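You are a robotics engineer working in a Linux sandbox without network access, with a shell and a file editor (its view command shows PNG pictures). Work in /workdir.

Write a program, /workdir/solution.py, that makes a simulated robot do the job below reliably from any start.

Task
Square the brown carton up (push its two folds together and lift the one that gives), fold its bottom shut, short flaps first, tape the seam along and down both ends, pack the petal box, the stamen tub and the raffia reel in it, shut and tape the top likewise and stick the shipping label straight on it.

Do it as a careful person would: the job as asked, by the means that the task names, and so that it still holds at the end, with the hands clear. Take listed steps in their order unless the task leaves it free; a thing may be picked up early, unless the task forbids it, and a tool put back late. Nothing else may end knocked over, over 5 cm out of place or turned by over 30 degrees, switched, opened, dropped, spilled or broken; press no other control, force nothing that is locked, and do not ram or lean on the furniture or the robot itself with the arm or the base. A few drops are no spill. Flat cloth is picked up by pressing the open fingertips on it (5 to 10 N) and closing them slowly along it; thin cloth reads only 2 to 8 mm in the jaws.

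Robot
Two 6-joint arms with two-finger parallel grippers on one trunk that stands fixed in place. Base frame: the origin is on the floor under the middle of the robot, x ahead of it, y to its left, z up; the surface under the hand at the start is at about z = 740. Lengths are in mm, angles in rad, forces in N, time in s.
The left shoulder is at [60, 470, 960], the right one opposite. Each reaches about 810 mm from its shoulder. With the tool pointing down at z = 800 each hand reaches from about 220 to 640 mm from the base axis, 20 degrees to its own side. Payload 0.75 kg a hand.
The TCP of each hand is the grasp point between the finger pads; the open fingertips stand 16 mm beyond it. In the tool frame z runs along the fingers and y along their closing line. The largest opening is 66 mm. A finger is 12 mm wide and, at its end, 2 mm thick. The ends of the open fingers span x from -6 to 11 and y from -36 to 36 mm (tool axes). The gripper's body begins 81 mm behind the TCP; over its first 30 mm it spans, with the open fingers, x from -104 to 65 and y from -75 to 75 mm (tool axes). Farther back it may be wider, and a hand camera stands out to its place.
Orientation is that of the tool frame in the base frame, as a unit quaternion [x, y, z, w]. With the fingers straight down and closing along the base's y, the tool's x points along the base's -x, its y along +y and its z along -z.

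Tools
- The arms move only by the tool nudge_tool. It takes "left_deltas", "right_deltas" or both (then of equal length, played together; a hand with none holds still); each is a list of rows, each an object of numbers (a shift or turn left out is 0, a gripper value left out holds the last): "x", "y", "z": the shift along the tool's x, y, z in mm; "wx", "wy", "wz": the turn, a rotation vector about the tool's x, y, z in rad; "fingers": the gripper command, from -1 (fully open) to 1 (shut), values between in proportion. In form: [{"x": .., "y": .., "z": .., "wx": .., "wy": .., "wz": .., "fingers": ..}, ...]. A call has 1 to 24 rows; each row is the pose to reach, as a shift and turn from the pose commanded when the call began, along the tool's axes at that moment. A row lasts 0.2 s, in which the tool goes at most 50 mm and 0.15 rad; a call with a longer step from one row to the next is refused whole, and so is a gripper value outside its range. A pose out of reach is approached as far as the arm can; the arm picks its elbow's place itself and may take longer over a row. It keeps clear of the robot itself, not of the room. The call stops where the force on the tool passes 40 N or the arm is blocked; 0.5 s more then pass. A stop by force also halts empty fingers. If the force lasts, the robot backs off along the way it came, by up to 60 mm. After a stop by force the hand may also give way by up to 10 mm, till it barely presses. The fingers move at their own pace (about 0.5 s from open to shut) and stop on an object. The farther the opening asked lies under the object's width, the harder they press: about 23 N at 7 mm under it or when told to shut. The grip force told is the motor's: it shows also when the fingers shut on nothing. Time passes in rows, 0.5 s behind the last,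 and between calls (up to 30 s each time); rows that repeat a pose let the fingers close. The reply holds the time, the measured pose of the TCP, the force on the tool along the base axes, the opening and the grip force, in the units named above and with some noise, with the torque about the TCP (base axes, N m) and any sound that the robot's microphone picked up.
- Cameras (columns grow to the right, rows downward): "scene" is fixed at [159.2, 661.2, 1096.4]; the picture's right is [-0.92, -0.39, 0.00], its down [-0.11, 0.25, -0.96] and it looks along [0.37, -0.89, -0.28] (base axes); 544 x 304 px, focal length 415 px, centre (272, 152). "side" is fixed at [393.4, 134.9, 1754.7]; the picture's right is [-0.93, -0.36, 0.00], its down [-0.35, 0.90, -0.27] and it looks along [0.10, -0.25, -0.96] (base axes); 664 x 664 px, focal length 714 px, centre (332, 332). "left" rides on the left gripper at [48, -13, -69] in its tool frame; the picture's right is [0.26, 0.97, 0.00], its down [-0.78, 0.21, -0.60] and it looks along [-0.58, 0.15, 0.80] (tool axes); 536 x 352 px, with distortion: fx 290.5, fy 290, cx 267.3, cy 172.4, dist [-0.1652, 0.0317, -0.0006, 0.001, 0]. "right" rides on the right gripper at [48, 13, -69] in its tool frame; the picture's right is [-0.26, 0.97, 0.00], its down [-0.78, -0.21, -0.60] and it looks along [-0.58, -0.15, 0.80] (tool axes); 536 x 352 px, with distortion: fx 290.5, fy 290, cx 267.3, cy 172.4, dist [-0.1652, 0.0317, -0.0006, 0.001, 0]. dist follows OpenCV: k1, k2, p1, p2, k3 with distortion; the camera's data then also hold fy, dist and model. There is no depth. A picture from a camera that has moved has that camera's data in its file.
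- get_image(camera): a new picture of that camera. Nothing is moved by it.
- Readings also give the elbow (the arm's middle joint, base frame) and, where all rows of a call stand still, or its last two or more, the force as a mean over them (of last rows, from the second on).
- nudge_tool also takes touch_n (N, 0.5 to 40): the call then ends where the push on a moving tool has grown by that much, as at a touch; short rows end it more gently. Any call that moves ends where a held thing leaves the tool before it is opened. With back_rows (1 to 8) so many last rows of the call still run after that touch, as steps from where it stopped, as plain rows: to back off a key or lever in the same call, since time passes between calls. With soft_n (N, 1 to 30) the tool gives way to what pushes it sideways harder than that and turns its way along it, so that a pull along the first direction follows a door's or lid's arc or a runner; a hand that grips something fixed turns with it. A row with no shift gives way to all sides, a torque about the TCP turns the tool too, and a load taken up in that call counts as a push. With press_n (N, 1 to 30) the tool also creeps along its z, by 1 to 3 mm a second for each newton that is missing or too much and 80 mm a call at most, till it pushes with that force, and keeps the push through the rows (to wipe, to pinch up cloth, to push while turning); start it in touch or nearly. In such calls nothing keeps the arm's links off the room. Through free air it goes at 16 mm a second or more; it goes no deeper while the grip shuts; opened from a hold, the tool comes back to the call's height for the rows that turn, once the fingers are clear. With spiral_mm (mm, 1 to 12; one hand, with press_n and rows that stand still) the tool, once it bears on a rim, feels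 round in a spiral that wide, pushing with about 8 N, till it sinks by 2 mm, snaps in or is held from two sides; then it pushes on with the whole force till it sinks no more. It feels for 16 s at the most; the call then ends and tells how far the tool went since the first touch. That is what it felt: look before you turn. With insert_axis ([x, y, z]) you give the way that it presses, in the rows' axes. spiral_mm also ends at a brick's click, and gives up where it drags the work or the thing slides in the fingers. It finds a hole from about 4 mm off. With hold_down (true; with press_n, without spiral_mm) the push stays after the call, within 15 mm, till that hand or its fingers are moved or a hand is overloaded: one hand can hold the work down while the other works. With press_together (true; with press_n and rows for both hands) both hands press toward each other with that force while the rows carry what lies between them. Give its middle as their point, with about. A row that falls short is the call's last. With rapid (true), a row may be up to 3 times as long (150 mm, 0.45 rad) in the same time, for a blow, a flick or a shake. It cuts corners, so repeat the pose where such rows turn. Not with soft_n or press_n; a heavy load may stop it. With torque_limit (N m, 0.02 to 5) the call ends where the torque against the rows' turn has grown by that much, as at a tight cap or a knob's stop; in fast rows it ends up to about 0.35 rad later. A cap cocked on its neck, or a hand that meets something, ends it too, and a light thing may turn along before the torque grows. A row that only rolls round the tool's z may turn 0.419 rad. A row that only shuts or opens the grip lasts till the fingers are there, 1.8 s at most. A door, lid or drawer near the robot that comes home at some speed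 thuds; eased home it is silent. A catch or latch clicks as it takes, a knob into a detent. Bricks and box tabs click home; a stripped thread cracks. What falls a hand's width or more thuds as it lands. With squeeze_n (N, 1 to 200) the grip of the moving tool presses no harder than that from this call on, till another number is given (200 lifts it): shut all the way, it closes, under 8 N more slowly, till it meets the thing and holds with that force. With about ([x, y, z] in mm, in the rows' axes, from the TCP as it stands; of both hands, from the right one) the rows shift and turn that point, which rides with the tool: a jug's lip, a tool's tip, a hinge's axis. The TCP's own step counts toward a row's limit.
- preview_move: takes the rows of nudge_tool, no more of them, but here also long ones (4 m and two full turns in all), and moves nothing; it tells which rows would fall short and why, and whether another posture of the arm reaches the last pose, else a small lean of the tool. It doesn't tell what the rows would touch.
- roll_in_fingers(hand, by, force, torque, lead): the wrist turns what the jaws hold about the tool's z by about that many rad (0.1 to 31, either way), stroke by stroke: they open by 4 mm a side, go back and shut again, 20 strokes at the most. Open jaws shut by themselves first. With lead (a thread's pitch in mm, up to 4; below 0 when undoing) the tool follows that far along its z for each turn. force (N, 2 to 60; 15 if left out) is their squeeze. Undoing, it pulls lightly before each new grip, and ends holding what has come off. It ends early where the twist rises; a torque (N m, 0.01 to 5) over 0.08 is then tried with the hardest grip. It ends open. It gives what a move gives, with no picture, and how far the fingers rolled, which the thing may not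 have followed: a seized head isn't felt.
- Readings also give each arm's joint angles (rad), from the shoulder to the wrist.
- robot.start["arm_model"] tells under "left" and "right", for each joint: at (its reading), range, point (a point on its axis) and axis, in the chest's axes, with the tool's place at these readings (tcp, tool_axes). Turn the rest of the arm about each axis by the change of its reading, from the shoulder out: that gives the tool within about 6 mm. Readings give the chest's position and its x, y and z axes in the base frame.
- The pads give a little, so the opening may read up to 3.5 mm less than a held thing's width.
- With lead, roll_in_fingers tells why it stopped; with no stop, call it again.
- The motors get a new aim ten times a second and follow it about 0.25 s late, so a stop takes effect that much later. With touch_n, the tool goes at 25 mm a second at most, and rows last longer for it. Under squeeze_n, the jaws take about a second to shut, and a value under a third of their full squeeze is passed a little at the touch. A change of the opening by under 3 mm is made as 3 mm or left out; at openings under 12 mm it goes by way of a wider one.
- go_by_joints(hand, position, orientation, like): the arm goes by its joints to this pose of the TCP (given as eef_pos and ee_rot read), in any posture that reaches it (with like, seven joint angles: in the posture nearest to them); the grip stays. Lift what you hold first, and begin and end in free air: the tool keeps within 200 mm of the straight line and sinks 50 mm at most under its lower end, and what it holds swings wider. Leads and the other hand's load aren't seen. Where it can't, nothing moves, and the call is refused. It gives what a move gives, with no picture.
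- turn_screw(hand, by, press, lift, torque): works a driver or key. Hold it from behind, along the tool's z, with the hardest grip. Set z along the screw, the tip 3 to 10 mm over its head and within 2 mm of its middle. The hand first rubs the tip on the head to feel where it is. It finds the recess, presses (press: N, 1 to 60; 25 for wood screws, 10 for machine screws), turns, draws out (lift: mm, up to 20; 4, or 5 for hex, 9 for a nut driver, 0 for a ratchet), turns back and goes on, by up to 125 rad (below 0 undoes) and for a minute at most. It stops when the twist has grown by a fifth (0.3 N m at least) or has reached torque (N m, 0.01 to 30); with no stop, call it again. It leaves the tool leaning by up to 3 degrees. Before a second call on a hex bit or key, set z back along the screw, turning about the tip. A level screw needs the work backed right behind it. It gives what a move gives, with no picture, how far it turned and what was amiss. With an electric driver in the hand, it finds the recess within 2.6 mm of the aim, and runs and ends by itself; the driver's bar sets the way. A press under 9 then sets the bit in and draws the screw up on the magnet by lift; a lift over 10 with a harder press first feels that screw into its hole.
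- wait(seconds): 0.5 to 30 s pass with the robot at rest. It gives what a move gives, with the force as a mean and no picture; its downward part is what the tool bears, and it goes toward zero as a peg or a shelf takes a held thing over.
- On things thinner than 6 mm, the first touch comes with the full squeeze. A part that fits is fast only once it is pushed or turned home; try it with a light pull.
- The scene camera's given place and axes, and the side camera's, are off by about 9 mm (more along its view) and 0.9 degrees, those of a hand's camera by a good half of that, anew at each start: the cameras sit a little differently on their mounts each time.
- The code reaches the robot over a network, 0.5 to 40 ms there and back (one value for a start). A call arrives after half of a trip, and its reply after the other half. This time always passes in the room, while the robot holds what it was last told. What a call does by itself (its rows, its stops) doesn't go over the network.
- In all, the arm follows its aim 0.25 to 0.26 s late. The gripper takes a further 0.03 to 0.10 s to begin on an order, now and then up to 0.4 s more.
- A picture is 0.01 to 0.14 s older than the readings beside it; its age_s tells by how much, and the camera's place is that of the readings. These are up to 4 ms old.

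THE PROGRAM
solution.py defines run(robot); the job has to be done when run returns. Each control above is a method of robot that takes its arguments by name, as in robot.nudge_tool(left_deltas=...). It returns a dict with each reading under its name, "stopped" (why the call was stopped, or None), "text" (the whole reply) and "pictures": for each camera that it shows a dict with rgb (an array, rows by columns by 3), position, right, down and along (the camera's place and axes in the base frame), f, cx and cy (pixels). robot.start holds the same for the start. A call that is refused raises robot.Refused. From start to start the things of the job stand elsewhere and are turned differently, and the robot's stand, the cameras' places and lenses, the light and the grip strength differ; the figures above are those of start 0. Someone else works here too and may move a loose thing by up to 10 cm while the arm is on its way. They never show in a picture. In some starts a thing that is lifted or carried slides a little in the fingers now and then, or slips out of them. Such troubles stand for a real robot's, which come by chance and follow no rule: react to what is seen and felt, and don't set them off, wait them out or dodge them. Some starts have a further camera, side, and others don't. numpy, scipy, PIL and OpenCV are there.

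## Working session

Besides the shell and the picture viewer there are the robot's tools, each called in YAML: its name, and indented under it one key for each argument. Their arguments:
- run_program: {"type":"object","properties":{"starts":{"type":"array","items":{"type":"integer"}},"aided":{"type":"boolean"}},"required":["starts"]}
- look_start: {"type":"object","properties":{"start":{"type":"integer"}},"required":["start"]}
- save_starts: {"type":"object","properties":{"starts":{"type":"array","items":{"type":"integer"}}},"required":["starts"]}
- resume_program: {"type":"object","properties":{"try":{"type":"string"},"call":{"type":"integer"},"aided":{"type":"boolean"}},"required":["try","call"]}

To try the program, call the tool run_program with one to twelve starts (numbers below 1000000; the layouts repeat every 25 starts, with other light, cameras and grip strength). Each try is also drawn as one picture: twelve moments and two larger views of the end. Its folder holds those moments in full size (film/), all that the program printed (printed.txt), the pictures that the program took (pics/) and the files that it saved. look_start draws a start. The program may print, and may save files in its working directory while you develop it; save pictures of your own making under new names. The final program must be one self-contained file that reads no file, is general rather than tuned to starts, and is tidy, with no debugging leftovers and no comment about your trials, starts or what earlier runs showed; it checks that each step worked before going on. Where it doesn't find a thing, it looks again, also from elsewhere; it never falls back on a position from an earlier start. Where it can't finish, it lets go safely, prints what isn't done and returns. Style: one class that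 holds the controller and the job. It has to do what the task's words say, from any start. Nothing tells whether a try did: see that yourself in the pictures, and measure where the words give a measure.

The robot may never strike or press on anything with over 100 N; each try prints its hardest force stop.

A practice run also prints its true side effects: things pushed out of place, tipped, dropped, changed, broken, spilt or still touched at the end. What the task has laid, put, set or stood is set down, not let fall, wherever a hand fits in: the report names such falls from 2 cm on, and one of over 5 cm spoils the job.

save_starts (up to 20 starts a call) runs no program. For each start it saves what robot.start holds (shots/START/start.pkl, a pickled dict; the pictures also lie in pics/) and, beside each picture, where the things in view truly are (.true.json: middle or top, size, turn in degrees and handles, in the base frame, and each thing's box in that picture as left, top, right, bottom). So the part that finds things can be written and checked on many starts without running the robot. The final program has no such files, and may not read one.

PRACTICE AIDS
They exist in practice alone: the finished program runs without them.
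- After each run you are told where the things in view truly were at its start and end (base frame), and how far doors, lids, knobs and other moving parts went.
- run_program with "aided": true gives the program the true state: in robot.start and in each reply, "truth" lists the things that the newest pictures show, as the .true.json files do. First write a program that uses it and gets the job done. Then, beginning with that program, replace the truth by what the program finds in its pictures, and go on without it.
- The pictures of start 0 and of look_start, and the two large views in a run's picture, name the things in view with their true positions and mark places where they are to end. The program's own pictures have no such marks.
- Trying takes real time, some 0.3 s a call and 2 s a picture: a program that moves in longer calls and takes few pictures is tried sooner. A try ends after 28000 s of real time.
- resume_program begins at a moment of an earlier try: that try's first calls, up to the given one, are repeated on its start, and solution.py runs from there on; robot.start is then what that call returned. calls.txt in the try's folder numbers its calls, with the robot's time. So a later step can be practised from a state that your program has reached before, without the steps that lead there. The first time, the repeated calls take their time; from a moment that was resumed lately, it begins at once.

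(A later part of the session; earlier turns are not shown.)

```bash
cd /workdir && cat dev/job/a_geom.py dev/job/b_core.py
```

```text
"""Squares a flat carton, shuts and tapes its bottom, packs it, shuts and tapes its top and labels it."""
import collections
import contextlib
import functools
import itertools
import re

import cv2
import numpy as np
from scipy.spatial.transform import Rotation

HANDS, OTHER = ('left', 'right'), {'left': 'right', 'right': 'left'}
OPEN, SHUT = -1.0, 1.0
FIRM, GENTLE = 200.0, 15.0
TABLE = 740.0


# ---------------------------------------------------------------- geometry (mm, degrees)

def vec(*values):
    return np.array(values, float)


def unit(v):
    return np.asarray(v, float) / np.linalg.norm(v)


def sin(degrees):
    return np.sin(np.radians(degrees))


def cos(degrees):
    return np.cos(np.radians(degrees))


def wrap(degrees, period=360.0):
    return (degrees + period / 2) % period - period / 2


def heading(v):
    return np.degrees(np.arctan2(v[1], v[0]))


def rx(a):
    c, s = cos(a), sin(a)
    return np.array([[1, 0, 0], [0, c, -s], [0, s, c]])


def ry(a):
    c, s = cos(a), sin(a)
    return np.array([[c, 0, s], [0, 1, 0], [-s, 0, c]])


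def rz(a):
    c, s = cos(a), sin(a)
    return np.array([[c, -s, 0], [s, c, 0], [0, 0, 1]])


def rotvec(R):
    return Rotation.from_matrix(R).as_rotvec()


def rotmat(w):
    return Rotation.from_rotvec(w).as_matrix()


def frame(z, x):
    """The frame with this z axis whose x axis is nearest to x."""
    z = unit(z)
    x = unit(np.asarray(x, float) - z * np.dot(x, z))
    return np.column_stack([x, np.cross(z, x), z])


UP = vec(0, 0, 1)
DOWN = frame(-UP, [-1, 0, 0])


def by_tip(place, R, side=0.0):
    """The pose that has the fingers' end, `side` mm along their closing line, at a place."""
    return place - R @ vec(0, side, 16), R


def tool(azimuth, tilt, roll=0.0):
    """Fingers leaning from straight down toward an azimuth, camera underneath, then rolled."""
    return rz(azimuth) @ ry(-tilt) @ DOWN @ rz(roll)


def jaws(opening):
    """The gripper command for an opening."""
    return 1 - opening / 33


# ---------------------------------------------------------------- the arms (joint angles in rad)

SHOULDER = {'left': vec(60, 470, 960), 'right': vec(60, -470, 960)}
MIRROR = {'left': -1.0, 'right': 1.0}
UPPER_ARM, FOREARM, HAND_LENGTH = vec(59.55, 0, 300), 300.0, 199.7
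REACH = 585.0
LOWEST = vec(-3.054, -1.815, 0.035, -3.054, -1.8326, -3.054)
HIGHEST = vec(3.054, 1.2217, 3.1067, 3.054, 2.199, 3.054)
FRICTION_BAND = vec(4, 16, 8, 2, 3, 1.5) * 1e-3
STIFFNESS = vec(165, 320, 350, 90, 170, 15) * 1e3
SAG_PER_TORQUE = vec(0, 3.6, 1.9, 15, 13, 0) * 1e-6
FLANGE = ry(90)
CAMERA_PLACE = {'left': vec(48, -13, -69), 'right': vec(48, 13, -69)}
CAMERA_AXES = {'left': frame([-0.5767, 0.1545, 0.8022], [0.2588, 0.9659, 0]),
               'right': frame([-0.5767, -0.1545, 0.8022], [-0.2588, 0.9659, 0])}


def chain(hand, q):
    """The TCP, the tool's axes, and a point and the direction of each joint's axis."""
    m, a = MIRROR[hand], np.degrees(q)
    waist = rz(m * a[0])
    upper = waist @ ry(a[1])
    fore = upper @ ry(a[2] - 90)
    rolled = fore @ rx(m * a[3])
    R = rolled @ ry(a[4]) @ rx(m * a[5]) @ FLANGE
    shoulder = SHOULDER[hand]
    elbow = shoulder + upper @ UPPER_ARM
    wrist = elbow + FOREARM * fore[:, 0]
    points = np.array([shoulder, shoulder, elbow, wrist, wrist, wrist])
    axes = np.array([m * UP, waist[:, 1], waist[:, 1], m * fore[:, 0], rolled[:, 1], m * R[:, 2]])
    return wrist + HAND_LENGTH * R[:, 2], R, points, axes


def forward(hand, q):
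    return chain(hand, q)[:2]


def inverse(hand, p, R, near):
    """The joint angles for a pose in the wrist posture nearest to `near`; None if the arm is too short."""
    m, d = MIRROR[hand], p - HAND_LENGTH * R[:, 2] - SHOULDER[hand]
    reach, upper = np.linalg.norm(d), np.linalg.norm(UPPER_ARM)
    if not 50 < reach < upper + FOREARM:
        return None
    waist, rise = np.arctan2(d[1], d[0]), np.arctan2(d[2], np.hypot(d[0], d[1]))
    at_shoulder = np.arccos((upper ** 2 + reach ** 2 - FOREARM ** 2) / (2 * upper * reach))
    at_wrist = np.arccos((FOREARM ** 2 + reach ** 2 - upper ** 2) / (2 * FOREARM * reach))
    shoulder = np.pi / 2 - rise - at_shoulder - np.arctan2(UPPER_ARM[0], UPPER_ARM[2])
    pitch = at_wrist - rise
    M = (rz(np.degrees(waist)) @ ry(np.degrees(pitch))).T @ R @ FLANGE.T
    postures = [vec(m * waist, shoulder, pitch + np.pi / 2 - shoulder, m * np.arctan2(s * M[1, 0], -s * M[2, 0]),
                    s * np.arccos(np.clip(M[0, 0], -1, 1)), m * np.arctan2(s * M[0, 1], s * M[0, 2])) for s in (1, -1)]
    return min(postures, key=lambda q: np.abs(q - near).sum())


def droop(hand, q, push):
    """How far the soft joints rest from their command under the arm's weight while the TCP exerts `push`."""
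    p, R, points, axes = chain(hand, q)
    shoulder, elbow, wrist = points[1:4]
    weights = [(7.8, (shoulder + elbow) / 2, 2), (7.4, (elbow + wrist) / 2, 3), (7.8, wrist + 90 * R[:, 2], 6)]
    own = sum((np.cross(at - points, -weight * UP) * axes).sum(1) * (np.arange(6) < joints)
              for weight, at, joints in weights)
    return own * SAG_PER_TORQUE - (np.cross(p - points, push) * axes).sum(1) / STIFFNESS


# ---------------------------------------------------------------- the things, as lists of convex solids

LENGTH, WIDTH, CARD = 240.0, 170.0, 3.7
FLAP, SLOT = 86.0, 3.3
HINGE = (50.7, 47.0)
SIDE, END = (WIDTH + CARD) / 2, (LENGTH + CARD) / 2
CUBE = np.array([[x, y, z] for x in (-.5, .5) for y in (-.5, .5) for z in (-.5, .5)])


def carton_plates(corner, flaps):
    """The carton's plates about its middle: long walls along x, the tube along z, `corner` degrees between the walls.

    `flaps` holds how far the flaps are folded in, at the +z end and then the -z end, for the sides -y, +x, +y, -x.
    """
    long, short = vec(LENGTH, 0, 0), WIDTH * vec(cos(corner), sin(corner), 0)
    plates = []
    for side, (edge, middle) in enumerate([(long, -short / 2), (short, long / 2), (-long, short / 2), (-short, -long / 2)]):
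        along = unit(edge)
        out, hinge = vec(along[1], -along[0], 0), HINGE[side % 2]
        middle = middle + out * CARD / 2
        plates.append(middle + CUBE @ np.array([edge, CARD * out, 2 * hinge * UP]))
        for end, angle in ((1, flaps[side]), (-1, flaps[4 + side])):
            way, normal = end * cos(angle) * UP - sin(angle) * out, end * sin(angle) * UP + cos(angle) * out
            plates.append(middle + end * hinge * UP + FLAP / 2 * way
                          + CUBE @ np.array([edge - 2 * SLOT * along, CARD * normal, FLAP * way]))
    return np.array(plates)


def lying_pose(x, y, yaw, corner):
    """The middle and axes of the tube lying on a long wall, given that wall's middle; +z is the carton's bottom."""
    axes = rz(yaw) @ np.array([[0, 0, -1], [-1, 0, 0], [0, 1, 0]])
    return vec(x, y, TABLE + CARD) + axes @ vec(cos(corner), sin(corner), 0) * WIDTH / 2, axes


def lying_solids(lying):
    middle, axes = lying_pose(*lying)
    return middle + carton_plates(lying[3], np.zeros(8)) @ axes.T


def drum(x, y, radius, low, high):
    return np.array([[x + radius * cos(a), y + radius * sin(a), z] for a in range(0, 360, 15) for z in (low, high)])


def block(low, high):
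    """A box with as many vertices as a drum."""
    return np.tile(np.add(low, high) / 2 + CUBE * np.subtract(high, low), (6, 1))


def placed(solids, x, y, yaw):
    return vec(x, y, TABLE) + np.asarray(solids) @ rz(yaw).T


# ---------------------------------------------------------------- pictures

FOCAL, CANVAS, BLOOM, CELL = 290.0, (620, 400), 0.6, 4.0
CENTRE, GRID = vec(*CANVAS) / 2, np.mgrid[:CANVAS[0]:4, :CANVAS[1]:4].T
FINGERS = ([(0, 108), (222, 102), (228, 140), (100, 400), (0, 400)], [(388, 158), (425, 152), (620, 255), (620, 400), (420, 400)])


def project(camera, points):
    place, axes = camera
    local = (points - place) @ axes
    return CENTRE + FOCAL * local[..., :2] / np.maximum(local[..., 2:], 15.0)


def unproject(camera, pixels, height):
    """Where the rays through these pixels meet a level plane."""
    place, axes = camera
    pixels = np.asarray(pixels, float)
    rays = np.concatenate([(pixels - CENTRE) / FOCAL, np.ones_like(pixels[..., :1])], -1) @ axes.T
    return place + rays * (height - place[2]) / np.minimum(rays[..., 2:], -1e-3)


def sample(image, pixels):
    grid = pixels.astype(np.float32).reshape(len(pixels), -1, 2)
    return cv2.remap(image, grid[..., 0], grid[..., 1], cv2.INTER_LINEAR).reshape(pixels.shape[:-1])


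def silhouette(camera, solids, shrink=4):
    cover = np.zeros((CANVAS[1] // shrink, CANVAS[0] // shrink), np.uint8)
    for pixels in np.round(project(camera, solids) * 16 / shrink).astype(np.int32):
        cv2.fillConvexPoly(cover, cv2.convexHull(pixels), 1, shift=4)
    return cover > 0


def outline(camera, solids, spacing=7.0):
    """Points on the solids' joint outline: two vertex numbers, the share between them, and the outward normal."""
    corners = project(camera, solids).astype(np.float32)
    cover, marks = np.zeros(CANVAS[::-1], np.uint8), []
    for k, pixels in enumerate(corners):
        hull = cv2.convexHull(pixels, returnPoints=False)[:, 0]
        cv2.fillConvexPoly(cover, np.round(pixels[hull] * 16).astype(np.int32), 1, shift=4)
        for i, j in zip(hull, np.roll(hull, -1)):
            step = pixels[j] - pixels[i]
            count = min(int(np.hypot(*step) / spacing + 0.6), 80)
            if count:
                normal = vec(step[1], -step[0]) / np.hypot(*step)
                marks += [(k * len(pixels) + i, k * len(pixels) + j, (n + 0.5) / count, *normal) for n in range(count)]
    marks = np.array(marks).reshape(-1, 5)
    if not len(marks):
        return marks
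    beyond = locate(camera, solids, marks) + 2.0 * marks[:, 3:]
    return marks[sample(cover.astype(np.float32), beyond[:, None])[:, 0] < 0.5]


def locate(camera, solids, marks):
    vertices, share = solids.reshape(-1, 3), marks[:, 2:3]
    return project(camera, (1 - share) * vertices[marks[:, 0].astype(int)] + share * vertices[marks[:, 1].astype(int)])


def find_edges(inside, clear, pixels, normals, reach):
    """How far along each normal the nearest step out of `inside` lies; nan where there is none in clear view."""
    steps = np.arange(-reach - 4, reach + 5)
    line = pixels[:, None] + steps[:, None] * normals[:, None]
    level, usable = sample(inside, line), sample(clear, line) > 0.99
    n = 2 * reach + 1
    before, after = level[:, 4:n + 4], level[:, 5:n + 5]
    found = ((before >= 0.5) & (after < 0.5) & (level[:, 2:n + 2] > 0.6) & (level[:, 7:n + 7] < 0.4)
             & usable[:, 2:n + 2] & usable[:, 5:n + 5] & usable[:, 8:n + 8])
    offsets = np.where(found, steps[4:n + 4] + (before - 0.5) / np.maximum(before - after, 1e-3) - BLOOM, np.inf)
    nearest = offsets[np.arange(len(pixels)), np.abs(offsets).argmin(1)]
    return np.where(np.isfinite(nearest), nearest, np.nan)


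# ---------------------------------------------------------------- the controller and the job

# Joint offsets, shoulder shift, camera shift and camera turn: how far each may be off.
ERROR_SPREAD = np.r_[vec(25, 10, 10, 60, 50, 50) * 1e-3, [10.0] * 3, [5.0] * 3, [0.009] * 3]
# Camera places and spins that show those errors best.
SURVEY = {'right': [(420, -210, 1060, 10), (210, -160, 1060, 20), (230, -210, 1100, -80), (500, -500, 1050, -110),
                    (270, -420, 1040, -100), (260, -480, 1020, 90), (350, -30, 1050, -170), (530, -160, 1060, 180)],
          'left': [(220, -20, 1030, -30), (350, -70, 1060, 170), (500, 180, 1030, -110), (220, 60, 1020, 20),
                   (210, 60, 1090, 50), (470, 30, 1050, 60), (540, 140, 1080, 150), (250, 190, 1270, 120)]}
PARK = {'left': vec(300, 330, 1110), 'right': vec(300, -540, 1110)}
USUAL = vec(0, 0, 1, 0, 1, 0)
SEAM, TURNED = -20.0, 65.0
PLATFORM = np.array([(0, 0, 0, 185, 600, 0, TABLE + 95)])
FOLD_REACH, CLEAR_HEIGHT = 670.0, 1030.0
LONG_FLAP, SHORT_FLAP = {'right': 4, 'left': 6}, {1: 5, -1: 7}
# In the frame of the lying tape gun: from the table under its roll, x toward the roller.
GUN_GRIP, ROLLER, ROLLER_RADIUS, GUN_WEIGHT = vec(-92, -27.3, 27), vec(98, -61, 31), 11.5, 4.5
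GUN = np.array([drum(0, 0, 53, 7, 54), block((-198, -37, 16), (-62, -17.5, 46)),
                block((-1, -59, 7), (1, 59, 54)) @ rz(29).T + (65, -17, 0), drum(*ROLLER[:2], ROLLER_RADIUS, 7, 54)])
# Upright prisms round the gun and the label feeder: place, turn, half length, half width, rounding and height.
FIXTURES = {'tape gun': [(0, 0, 0, 0, 0, 53, 58), (-130, -27, 0, 68, 10, 0, 46), (78, -20, 20, 18, 52, 0, 54)],
            'label': [(14, 0, 0, 72, 60, 0, 76)]}
GUN_IN_HAND = frame([-cos(55), 0, -sin(55)], [-sin(55), 0, cos(55)])
# A thing's colour and solids, the upright prism round it (half length, half width, rounding, height) and the grip's height.
Form = collections.namedtuple('Form', 'colour solids prism grip')
THINGS = {'raffia reel': Form('card', np.array([drum(0, 0, 24, 0, 3), drum(0, 0, 19, 3, 48), drum(0, 0, 24, 48, 51)]), (0, 0, 24, 51), 39),
          'stamen tub': Form('white', np.array([drum(0, 0, 26.5, 0, 58)]), (0, 0, 26.5, 58), 41),
          'petal box': Form('pink', np.array([block((-60, -26, 0), (60, 26, 40))]), (60, 26, 0, 40), 28),
          'label': Form('white', np.array([block((-57, -38, 74.5), (57, 38, 75.5))]), (57, 38, 0, 75), None),
          'tape gun': Form('warm', GUN, (0, 0, 53, 54), None)}
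TOPPLED = {name: Form(colour, (solids - height / 2 * UP) @ ry(90).T + radius * UP, (height / 2, radius, 0, 2 * radius), radius + 3)
           for name, (colour, solids, (_, _, radius, height), grip) in THINGS.items() if radius and grip}
GOODS = ('raffia reel', 'stamen tub', 'petal box')
# Where each of the goods goes: along the seam, across it, and the right hand's azimuth and tilts.
SLOTS = {'raffia reel': (75, 33, 48, (33,)), 'stamen tub': (74, -33, -42, (34,)), 'petal box': (-22, 0, 0, (8, 16, 0))}
LABEL_PLACE = vec(-15, 42, CARD / 2)
LEFT_TILTS = (15, 30, 0, 45, -20)
SCANS = {'left': [(-60, 170), (-60, 370), (80, 370), (80, 190)], 'right': [(0, -330), (0, -480), (110, -400)]}
HAND_BALLS = np.array([(x, side * y, z, radius) for side in (-1, 1) for x, y, z, radius in (
    (2, 35, 10, 7), (0, 38, -10, 9), (-2, 43, -35, 14), (-4, 48, -60, 19), (-2, 56, -92, 24), (-2, 20, -92, 24), (47, 13, -80, 25))]
    + [(-45, 0, -103, 26), (-82, 0, -103, 28), (0, 0, -130, 34), (0, 0, -170, 34), (0, 0, -205, 34)], float)
BOX_VIEWS = {'left': [vec(-150, 190, 360), vec(10, 320, 270)], 'right': [vec(-140, -130, 370), vec(30, -300, 280)]}


class CartonPacker:
    """Holds the arms' controller, the vision and the steps of the job."""

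    def __init__(self, robot):
        self.robot = robot
        self.reading = dict(robot.start)
        self.error = {hand: np.zeros(15) for hand in HANDS}
        self.slack = {hand: np.zeros(6) for hand in HANDS}
        self.push = {hand: np.zeros(3) for hand in HANDS}
        self.grip = {hand: OPEN for hand in HANDS}
        self.table_tone = {hand: vec(-0.07, 0.0) for hand in HANDS}
< truncated lines 336-560 >
...up."""
        self.push[hand] = np.zeros(3)
        p, R = self.aim[hand]
        p = p - distance * R[:, 2]
        self.move(**{hand: [(None, None, grip)] * (0 if grip is None else 3) + [(p, R), self.within_reach(hand, p + rise * UP, R)]}, step=20)
        self.anchor(hand)

    def let_go(self, *hands):
        """After a mishap: sets down what the hands hold and takes them away."""
        for hand in hands:
            self.push[hand] = np.zeros(3)
            self.anchor(hand)
            with contextlib.suppress(RuntimeError):
                if hand == 'right' and self.holds(hand) and not self.holds(hand, 35):
                    self.move(right=(self.aim[hand][0] + 40 * UP,))
                    self.return_gun()
                elif self.holds(hand, 1):
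                    self.lower(hand, self.aim[hand][0][2] - TABLE, 8)
            with contextlib.suppress(RuntimeError):
                self.back_off(hand, 75, jaws(min(self.opening(hand) + 30, 66)), max(CLEAR_HEIGHT - self.aim[hand][0][2], 20))
        for hand in hands:
            with contextlib.suppress(RuntimeError):
                self.park(hand)

    def recover(self, why, *hands):
        print(f'Trying again because {why}.')
        log('MISHAP', why, [f.name for f in traceback.extract_tb(why.__traceback__)[1:]])
        self.probe()
        self.let_go(*hands)

    def persist(self, step, look=None, tries=4):
        """Runs a step; after a mishap the hands let go, there is a new look, and it is begun again."""
        for _ in range(tries - 1):
            try:
                return step()
            except RuntimeError as why:
                self.recover(why, *HANDS)
                if look:
                    look()
        return step()

    # ------------------------------------------------------------ seeing

    def view(self, hand):
        """A picture of a hand's camera, freed of distortion, as brightness and two colour ratios."""
        picture = self.call('get_image', camera=hand)['pictures'][hand]
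        lens = np.array([[picture['f'], 0, picture['cx']], [0, picture['fy'], picture['cy']], [0, 0, 1]])
        ideal = np.array([[FOCAL, 0, CENTRE[0]], [0, FOCAL, CENTRE[1]], [0, 0, 1]])
        grid = cv2.initUndistortRectifyMap(lens, np.asarray(picture['dist']), None, ideal, CANVAS, cv2.CV_32FC1)
        rgb = cv2.remap(cv2.GaussianBlur(picture['rgb'].astype(np.float32), (0, 0), 0.7), *grid, cv2.INTER_LINEAR)
        free = np.ones(CANVAS[::-1], np.float32)
        for wedge in FINGERS:
            cv2.fillPoly(free, [np.array(wedge, np.int32)], 0)
        free = free[:, ::int(-MIRROR[hand])] * (cv2.remap(np.ones(picture['rgb'].shape[:2], np.float32), *grid, cv2.INTER_LINEAR) > 0.99)
        light, logs = rgb.mean(2), np.log(rgb + 4)
        q = self.read_joints(hand)
        p, R = forward(hand, q)
        axes = np.column_stack([picture['right'], picture['down'], picture['along']])
        return dict(hand=hand, joints=q, mount=((picture['position'] - p) @ R, R.T @ axes), light=light,
                    tone=logs[..., ::2] - logs[..., 1:2], free=free)

    def camera(self, view, error=None):
        """The true place and axes of the camera that took a view."""
        error = self.error[view['hand']] if error is None else error
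        p, R = forward(view['hand'], view['joints'] + error[:6])
        return p + error[6:9] + R @ (view['mount'][0] + error[9:12]), R @ view['mount'][1] @ rotmat(error[12:15])

    def aim_camera(self, hand, place, target, spin):
        """The tool pose that has the camera at a place with the target in the gap between the fingers."""
        R = frame(target - place, [-sin(spin), cos(spin), 0]) @ rx(-10) @ CAMERA_AXES[hand].T
        return place - R @ CAMERA_PLACE[hand], R

    def look_from(self, hand, place, target):
        """Takes a view from a place, with the hand spun as little as its reach allows."""
        for nearer, spin in itertools.product(range(0, 300, 30), sorted(range(-90, 91, 15), key=abs)):
            at = place + nearer * unit(SHOULDER[hand] - place)
            pose = self.aim_camera(hand, at, target, heading(place - SHOULDER[hand]) + spin)
            if self.ease(hand, [pose], USUAL) > 0.1:
                break
        self.set_grip(hand, OPEN)
        self.travel(hand, *pose)
        self.call('wait', seconds=0.5)
        return self.view(hand)

    def learn_table_tone(self, views):
        """Takes the table's colour as the reference for a camera, which cancels its colour cast."""
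        hand, tones = views[0]['hand'], []
        for view in views:
            x, y, _ = np.moveaxis(unproject(self.camera(view), GRID, TABLE), -1, 0)
            tone, light = view['tone'][::4, ::4], view['light'][::4, ::4]
            tones.append(tone[(view['free'][::4, ::4] > 0) & (light > 45) & (light < 140) & (x > 380) & (x < 680)
                              & (y > -650) & (y < 400) & (np.abs(tone - (-0.07, 0)).max(2) < 0.18)])
        self.table_tone[hand] = np.median(np.concatenate(tones), 0)

    def shows(self, view, colour):
        """Per pixel, from 0 to 1, how much it has the colour of a thing."""
        red, blue = np.moveaxis(view['tone'] - self.table_tone[view['hand']], -1, 0)
        card = np.clip(np.minimum((red - blue) / 0.66, -blue / 0.3), 0, 1)
        if colour == 'table':
            return (np.hypot(red, blue) < 0.08).astype(np.float32)
        warm = {'card': card, 'warm': (red - blue) / 0.8, 'vivid': red - blue - 0.35}
        if colour in warm:
            return np.clip(warm[colour], 0, 1).astype(np.float32)
        table = (np.hypot(red, blue) < 0.05) & (view['light'] > 35) & (view['light'] < 160) & (view['free'] > 0)
        bright = view['light'] / (np.median(view['light'][table]) if table.any() else 90) - 1.2
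        pale, pink = np.clip(np.minimum(bright, 2 - 2.5 * card), 0, 1), np.clip(np.minimum(red + blue - 0.07, red - 0.07) / 0.12, 0, 1)
        return (np.maximum(pink, 0.75 * pale) if colour == 'pink' else pale * (1 - pink)).astype(np.float32)

    def clear(self, view, colour):
        """The pixels that are free of the fingers and light enough to tell a colour by."""
        return view['free'] * (view['light'] > (30 if colour in ('white', 'pink', 'table') else 8))

    def on_floor(self, camera, pixels):
        """Which pixels look past the table's near edge at the floor, which has the colour of card."""
        return unproject(camera, pixels, TABLE)[..., 0] < self.edge

    def fit(self, views, colour, scene, guess, spread, reaches):
        """Fits the outline of a model to the views; `scene(x)` gives its solids and the cameras.

        Returns the parameters, and how many outline points lie on an edge and how many don't.
        """
        guess, spread, size = np.asarray(guess, float), np.asarray(spread, float), len(guess)
        maps, x = [(self.shows(view, colour), self.clear(view, colour)) for view in views], np.zeros(size)
        for reach in reaches:
            solids, cameras = scene(guess + x * spread)
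            sights, misses, in_view = [], [], 0
            for camera, (inside, clear) in zip(cameras, maps):
                marks = outline(camera, solids)
                if len(marks):
                    pixels = locate(camera, solids, marks)
                    offsets = find_edges(inside, clear, pixels, marks[:, 3:], reach)
                    beyond = pixels + 4 * marks[:, 3:]
                    in_view += np.sum((sample(clear, beyond[:, None])[:, 0] > 0.99) & (np.isfinite(offsets) | ~self.on_floor(camera, beyond)))
                    marks = marks[np.isfinite(offsets)]
                    misses += list(offsets[np.isfinite(offsets)])
                sights.append(marks)

            def across(at):
                solids, cameras = scene(guess + at * spread)
                return np.concatenate([(locate(camera, solids, marks) * marks[:, 3:]).sum(1) for camera, marks in zip(cameras, sights)])

            here, misses, change = across(x), np.array(misses), np.zeros(size)
            slope = np.column_stack([(across(x + 0.01 * e) - here) / 0.01 for e in np.eye(size)])
            for scale in (0.6, 0.4, 0.3, 0.2, 0.2):
                weight = 0.5 / (1 + ((misses - slope @ change) / max(scale * reach, 0.8)) ** 2) ** 2 / max(reach / 6, 1)
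                normal = slope.T * weight @ slope + np.eye(size)
                change = np.linalg.solve(normal, slope.T * weight @ misses - x)
            x = x + change
        hits = int(np.sum(np.abs(misses - slope @ change) < 2.5))
        return guess + x * spread, hits, max(in_view - hits, 0)

    def match(self, views, colour, model, guesses, spread):
        """Slides and turns a model till it covers the colour best, then fits its outline."""
        cameras = [self.camera(view) for view in views]
        evidence = [((2 * self.shows(view, colour) - 1) * self.clear(view, colour))[::4, ::4] for view in views]
        for seen, camera in zip(evidence, cameras):
            seen[self.on_floor(camera, GRID) & (seen > 0)] = 0

        def cover(x):
            solids = model(x)
            return sum(seen[silhouette(camera, solids)].sum() for seen, camera in zip(evidence, cameras))

        def climb(x):
            for strides in np.multiply.outer((1.5, 0.7, 0.3), np.diag(spread)[:3]):
                for _ in range(8):
                    x, before = max([x, *(x + strides), *(x - strides)], key=cover), x
                    if x is before:
                        break
            return x

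        guesses = np.array(guesses, float, ndmin=2)
        fits = [self.fit(views, colour, lambda at: (model(at), cameras), x, spread, (25, 18, 12, 8, 5, 4))
                for x in (max(map(climb, guesses), key=cover), max(guesses, key=cover))]
        x, hits, misses = max(fits, key=lambda fit: fit[1] - fit[2] / 2)
        log('  seen', colour, x, hits, misses)
        return x, hits, misses

    def measure(self, views, colour, model, guesses, spread, least=0.6):
        """The parameters of a model that matches the views; None if its outline has under `least` hits for a miss."""
        x, hits, misses = self.match(views, colour, model, guesses, spread)
        return x if hits > least * misses and hits > 15 else None

    def unmoved(self, hands, colour, model, last, spread):
        """A last look from where the hands are; tells whether a thing is still where it was measured."""
        at = self.measure([self.view(hand) for hand in hands], colour, model, last, spread)
        log(' last look', colour, None if at is None else at - last)
        return at is not None and np.linalg.norm((at - last)[:2]) < 14 and abs(at[2] - last[2]) < 5

    def plan_view(self, views, colour, height):
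        """The views laid onto a level plane: a grid of places, and the colour's share there (nan where unseen)."""
        grid = np.stack([*np.meshgrid(np.arange(150, 800, CELL), np.arange(-800, 600, CELL), indexing='ij')], -1)
        points = np.concatenate([grid, np.full_like(grid[..., :1], height)], -1)
        total, count = 0, 0
        for view in views:
            pixels = project(self.camera(view), points)
            seen = sample(self.clear(view, colour), pixels) > 0.99
            total, count = total + seen * sample(self.shows(view, colour), pixels), count + seen
        return grid, np.where(count > 0, total / np.maximum(count, 1), np.nan)

    def spot(self, views, colour, solids, height, yaws, where):
        """The place and turn, among those `where` allows, at which a shape has its colour with none round it, and how well."""
        grid, share = self.plan_view(views, colour, TABLE + height)
        evidence, best = np.nan_to_num(2 * share - 1).astype(np.float32), (-np.inf,)
        reach = int(np.hypot(solids[..., 0], solids[..., 1]).max() / CELL) + 8
        for yaw in yaws:
            inside = np.zeros((2 * reach + 1,) * 2, np.uint8)
            for corners in np.round(16 * ((solids @ rz(yaw).T)[..., 1::-1] / CELL + reach)).astype(np.int32):
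                cv2.fillConvexPoly(inside, cv2.convexHull(corners), 1, shift=4)
            ring = cv2.dilate(inside, cv2.getStructuringElement(cv2.MORPH_ELLIPSE, (11, 11))) - inside
            score = cv2.filter2D(evidence, -1, (inside / inside.sum() - ring / ring.sum()).astype(np.float32) / 2, borderType=cv2.BORDER_CONSTANT)
            score[~where(*np.moveaxis(grid, -1, 0))] = -np.inf
            if score.max() > best[0]:
                best = score.max(), np.r_[grid.reshape(-1, 2)[score.argmax()], yaw]
        return best[::-1]

    def spot_flat_carton(self, views):
        half = vec(HINGE[0] + FLAP, (LENGTH + WIDTH) / 2, 0)
        (x, y, yaw), _ = self.spot(views, 'card', block(-half, half)[None], 10, range(-45, 46, 5), lambda x, y: x > 330)
        return vec(x, y, yaw) + rz(yaw)[:, 1] * WIDTH / 2

    def calibrate(self):
        """Finds the flat carton and, from many views of it, each arm's joint offsets and camera mount."""
        self.park('left')
        views = []
        for place in (vec(250, -150, 1200), vec(250, -350, 1200)):
            self.travel('right', *self.aim_camera('right', place, vec(480, place[1], TABLE), 0))
            views.append(self.view('right'))
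        self.learn_table_tone(views)
        rough = self.spot_flat_carton(views)
        middle, _ = lying_pose(*rough, 2)
        for hand, stations in SURVEY.items():
            for *place, spin in stations:
                pose = self.aim_camera(hand, vec(*place), middle, spin)
                if self.ease(hand, [pose], USUAL) > 0.05:
                    self.travel(hand, *pose)
                    self.call('wait', seconds=0.5)
                    views.append(self.view(hand))
            self.park(hand)
            self.learn_table_tone([view for view in views if view['hand'] == hand])
        self.learn_errors(views, rough)
        self.find_edge(views)

    def find_edge(self, views):
        """Finds the table's near edge, which runs along y."""
        grid, share = self.plan_view(views, 'table', TABLE)
        table = np.nan_to_num(share[:75, 75:275]).mean(1)
        self.edge = grid[4 + np.convolve(table, [1, 1, 1, 1, -1, -1, -1, -1], 'valid').argmax(), 0, 0]
        log('edge', self.edge)

    def learn_errors(self, views, rough):
        def scene(x):
            errors = dict(zip(HANDS, (x[:15], x[15:30])))
            return lying_solids((*x[30:], 2)), [self.camera(view, errors[view['hand']]) for view in views]

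        x, hits, misses = self.fit(views, 'card', scene, np.r_[np.zeros(30), rough], np.r_[ERROR_SPREAD, ERROR_SPREAD, 50, 50, 10],
                                   (50, 50, 35, 25, 16, 10, 6, 4, 3, 3))
        self.error = dict(zip(HANDS, (x[:15], x[15:30])))
        self.anchor(*HANDS)
        self.lying = np.r_[x[30:], 2.0]
        log('calibrated', self.lying, hits, misses)
        if hits < misses:
            raise RuntimeError('the flat carton is not to be found')
```

```bash
cd /workdir && sed -n 1,275p dev/job/b_core.py | sed -n 52,290p
```

```text
        self.reading = dict(robot.start)
        self.error = {hand: np.zeros(15) for hand in HANDS}
        self.slack = {hand: np.zeros(6) for hand in HANDS}
        self.push = {hand: np.zeros(3) for hand in HANDS}
        self.grip = {hand: OPEN for hand in HANDS}
        self.table_tone = {hand: vec(-0.07, 0.0) for hand in HANDS}
        self.joints, self.aim, self.command, self.pinch, self.things = {}, {}, {}, {}, {}
        self.loose, self.forms, self.handled, self.edge = list(GOODS), dict(THINGS), set(), 0.0
        self.lying, self.box, self.rim = np.zeros(4), None, TABLE + FLAP + 2 * HINGE[0]
        self.gun_home, self.gun_at_home, self.ripped = None, True, False
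        self.anchor(*HANDS)

    # ------------------------------------------------------------ moving

    def call(self, name, **arguments):
        try:
            reply = getattr(self.robot, name)(**arguments)
        except self.robot.Refused as why:
            raise RuntimeError(f'the robot refused a move ({why})') from why
        self.reading.update(reply)
        self.ripped |= bool(re.search(r'^heard.*rip', reply['text'], re.MULTILINE))
        return reply

    def read_joints(self, hand):
        return np.delete(np.asarray(self.reading[hand + '_joint angles'], float), 2)

    def place_of(self, hand, q):
        p, R = forward(hand, q)
        return p + self.error[hand][6:9], R

    def pose(self, hand):
        """Where the tool truly is."""
        return self.place_of(hand, self.read_joints(hand) + self.error[hand][:6])

    def lag(self, hand):
        """How far a hand stays above its aim."""
        return self.pose(hand)[0][2] - self.aim[hand][0][2]

    def force(self, hand):
        return np.asarray(self.reading[hand + '_wrist_force'], float)

    def opening(self, hand):
        return self.reading[hand + '_gripper_width']

    def holds(self, hand, thinnest=15.0):
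        return self.grip[hand] == SHUT and self.opening(hand) > thinnest

    def tape_ran(self):
        """Whether tape has been heard to leave its roll since this was last asked."""
        ripped, self.ripped = self.ripped, False
        return ripped

    def solve(self, hand, p, R, near=None, margin=0.01):
        """The true joint angles for a pose; None if it is out of reach."""
        q = inverse(hand, p - self.error[hand][6:9], R, self.joints[hand] if near is None else near)
        if q is not None:
            read = q - self.error[hand][:6]
            if (read > LOWEST + margin).all() and (read < HIGHEST - margin).all():
                return q
        return None

    def ease(self, hand, poses, near):
        """How far (rad) a way through poses keeps from the joints' limits, a straight wrist and the robot's own body."""
        least, q = np.inf, near
        for (p0, R0, *_), (p1, R1, *_) in zip(poses, poses[1:] or poses):
            for share in np.linspace(0, 1, 6):
                p, R = p0 + share * (p1 - p0), R0 @ rotmat(share * rotvec(R0.T @ R1))
                before, q = q, self.solve(hand, p, R, q)
                if q is None or (least < np.inf and np.abs(q - before).max() > 1.5):
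                    return -1.0
                wrist = p - HAND_LENGTH * R[:, 2]
                least = min(least, (q - LOWEST).min(), (HIGHEST - q).min(), abs(q[4]), q[2] - 0.35,
                            max(wrist[0] - 50, abs(wrist[1]) - 100) / 150)
        return least

    def easiest(self, hand, ways, enough=0.4):
        """The first of several ways that the arm follows with ease, else the best, and the posture to begin it in."""
        best = (0.0, None, None)
        for way in ways:
            for near in (USUAL, USUAL * vec(1, 1, 1, 1, -1, 1) + vec(0, 0, 0, 1, 0, -1), USUAL * vec(1, 1, 1, 1, -1, 1) - vec(0, 0, 0, 1, 0, -1)):
                ease = min(self.ease(hand, way, near), enough)
                if ease > best[0]:
                    best = ease, way, self.solve(hand, *way[0][:2], near)
                if ease == enough:
                    return best[1:]
        if best[1] is None:
            raise RuntimeError(f'a place is out of the {hand} arm\'s reach')
        return best[1:]

    def order(self, hand, q, slack):
        """The joint command under which the arm comes to rest at the true angles q."""
        asked = q - self.error[hand][:6] + FRICTION_BAND * slack - droop(hand, q, self.push[hand])
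        return np.clip(asked, LOWEST + 0.003, HIGHEST - 0.003)

    def anchor(self, *hands):
        """Takes the measured pose of a hand in free air as its aim, which clears any drift."""
        for hand in hands:
            self.joints[hand] = self.read_joints(hand) + self.error[hand][:6]
            self.aim[hand] = self.pose(hand)
            self.command[hand] = forward(hand, self.order(hand, self.joints[hand], self.slack[hand]))

    def detour(self, hand, goal):
        """Joint stations to a goal; the arm rears on its way if the hand would pass close over something."""
        start, prisms = self.joints[hand], self.prisms()

        def room(q):
            p, R = self.place_of(hand, q)
            load = [(*(p + 15 * R[:, 2]), 35)] * self.holds(hand)
            return self.room(np.vstack([self.arm_balls(hand, p, R), *load]), prisms)

        enough = min(30, room(start) - 3, room(goal) - 3)
        for rear in (0, 0.15, 0.3, 0.45):
            middle = (start + goal) / 2 - vec(0, rear, 0, 0, 0, 0)
            if min(map(room, np.r_[np.linspace(start, middle, 7), np.linspace(middle, goal, 7)])) >= enough:
                break
        return [middle, goal] if rear else [goal]

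    def travel(self, hand, p, R, near=USUAL):
        """Goes through free air by the joints."""
        goal = self.solve(hand, p, R, near)
        if goal is None:
            raise RuntimeError(f'a place is out of the {hand} arm\'s reach')
        for q in self.detour(hand, goal):
            slack = np.clip((q - self.joints[hand]) / 0.004, -1, 1)
            asked = self.order(hand, q, slack)
            place, axes = forward(hand, asked)
            reply = self.call('go_by_joints', hand=hand, position=place.tolist(), like=np.insert(asked, 2, 0).tolist(),
                              orientation=Rotation.from_matrix(axes).as_quat().tolist())
            self.joints[hand], self.aim[hand], self.command[hand], self.slack[hand] = q, self.place_of(hand, q), (place, axes), slack
            self.check_stop(reply, hand)

    def within_reach(self, hand, p, R):
        """A pose in free air, drawn toward the shoulder as far as it takes to keep the elbow bent."""
        out = p - HAND_LENGTH * R[:, 2] - SHOULDER[hand]
        excess = np.hypot(*out[:2]) - np.sqrt(max(REACH ** 2 - out[2] ** 2, 0))
        return p - max(excess, 0) * unit(out * (1, 1, 0)), R

    def hover(self, hand, p, R, height):
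        """Travels to a height over a pose."""
        self.travel(hand, *self.within_reach(hand, vec(*p[:2], height), R))

    def park(self, *hands):
        for hand in hands:
            self.travel(hand, PARK[hand], DOWN)

    def stations(self, hand, state, goal, count):
        """The states of one arm, row by row, on its way to a waypoint: place, axes and grip."""
        (p0, R0), (p, R, grip) = state['aim'], goal
        for k in range(1, count + 1):
            aim = p0 + (p - p0) * k / count, R0 @ rotmat(rotvec(R0.T @ R) * k / count)
            q = self.solve(hand, *aim, state['joints'])
            if q is None:
                raise RuntimeError(f'a place is out of the {hand} arm\'s reach')
            slack = np.clip(state['slack'] + (q - state['joints']) / 0.004, -1, 1)
            state = dict(aim=aim, joints=q, slack=slack, grip=grip, command=forward(hand, self.order(hand, q, slack)))
            yield state

    def rows(self, ways, step, turn):
        """Cuts the hands' waypoints, which they pass together, into rows that hold both arms' states."""
        rows = [{hand: {key: getattr(self, key)[hand] for key in ('aim', 'joints', 'slack', 'grip', 'command')} for hand in HANDS}]
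        for index in range(max(map(len, ways.values()))):
            goals, count = {}, 1.0
            for hand, way in ways.items():
                state = rows[-1][hand]
                goal, kept = way[index] if index < len(way) else (), (*state['aim'], state['grip'])
                goals[hand] = p, R, _ = [old if new is None else new for new, old in zip((*goal, None, None, None), kept)]
                count = max(count, np.linalg.norm(p - kept[0]) / step, np.degrees(np.linalg.norm(rotvec(kept[1].T @ R))) / turn)
            stations = [self.stations(hand, rows[-1][hand], goals[hand], int(np.ceil(count - 1e-9))) for hand in ways]
            rows += [{**rows[0], **dict(zip(ways, states))} for states in zip(*stations)]
        return rows[1:]

    def paced(self, rows):
        """Splits the rows that are longer than the robot accepts."""
        last = dict(self.command)
        for row in rows:
            jumps = {hand: (row[hand]['command'][0] - p, rotvec(R.T @ row[hand]['command'][1])) for hand, (p, R) in last.items()}
            parts = 1 + int(max(max(np.linalg.norm(d) / 49, np.linalg.norm(w) / 0.148) for d, w in jumps.values()))
            for _ in range(parts):
                last = {hand: (p + jumps[hand][0] / parts, R @ rotmat(jumps[hand][1] / parts)) for hand, (p, R) in last.items()}
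                yield {hand: {**row[hand], 'command': last[hand]} for hand in HANDS}

    def nudge(self, hands, rows, **options):
        def delta(hand, state):
            (p0, R0), (p, R) = self.command[hand], state['command']
            return dict(zip(('x', 'y', 'z', 'wx', 'wy', 'wz', 'fingers'), map(float, (*(p - p0) @ R0, *rotvec(R0.T @ R), state['grip']))))

        return self.call('nudge_tool', **{hand + '_deltas': [delta(hand, row[hand]) for row in rows] for hand in hands}, **options)

    def move(self, left=None, right=None, step=35.0, turn=7.0, **options):
        """Moves one or both hands through waypoints; a thing that parts from fingers that aren't shut is no reason to stop."""
        ways = {hand: way if isinstance(way, list) else [way] for hand, way in zip(HANDS, (left, right)) if way is not None}
        hands, rows = set(ways), self.rows(ways, step, turn)
        while rows := list(self.paced(rows)):
            reply = self.nudge(hands, rows[:24], **options)
            parted = re.search(r'row (\d+) \((\w+) hand\): the held thing left', reply['text'])
            if parted and rows[int(parted[1]) - 1][parted[2]]['grip'] != SHUT:
                hands.add(parted[2])
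                self.command.update({hand: forward(hand, self.read_joints(hand)) for hand in hands})
                del rows[:int(parted[1]) - 1]
                continue
            for hand in hands:
                for key, value in rows[:24][-1][hand].items():
                    getattr(self, key)[hand] = value
            self.check_stop(reply, *hands)
            del rows[:24]

    def check_stop(self, reply, *hands):
        if reply['stopped'] or 'out of reach' in reply['text']:
            for hand in hands:
                self.slack[hand], self.push[hand] = np.zeros(6), np.zeros(3)
            self.anchor(*hands)
            raise RuntimeError('an arm was stopped on its way')

    def both(self, way, **options):
        self.move(**{hand: [poses[hand] for poses in way] for hand in HANDS}, **options)

    def set_grip(self, hand, grip, squeeze=FIRM):
        if grip != self.grip[hand]:
            self.move(**{hand: [(None, None, grip)] * 3}, squeeze_n=squeeze)

    def settle(self, within, **goals):
        """Moves through free air and makes up for what the soft joints fall short by."""
        self.move(**goals, step=10)
        for _ in range(4):
```

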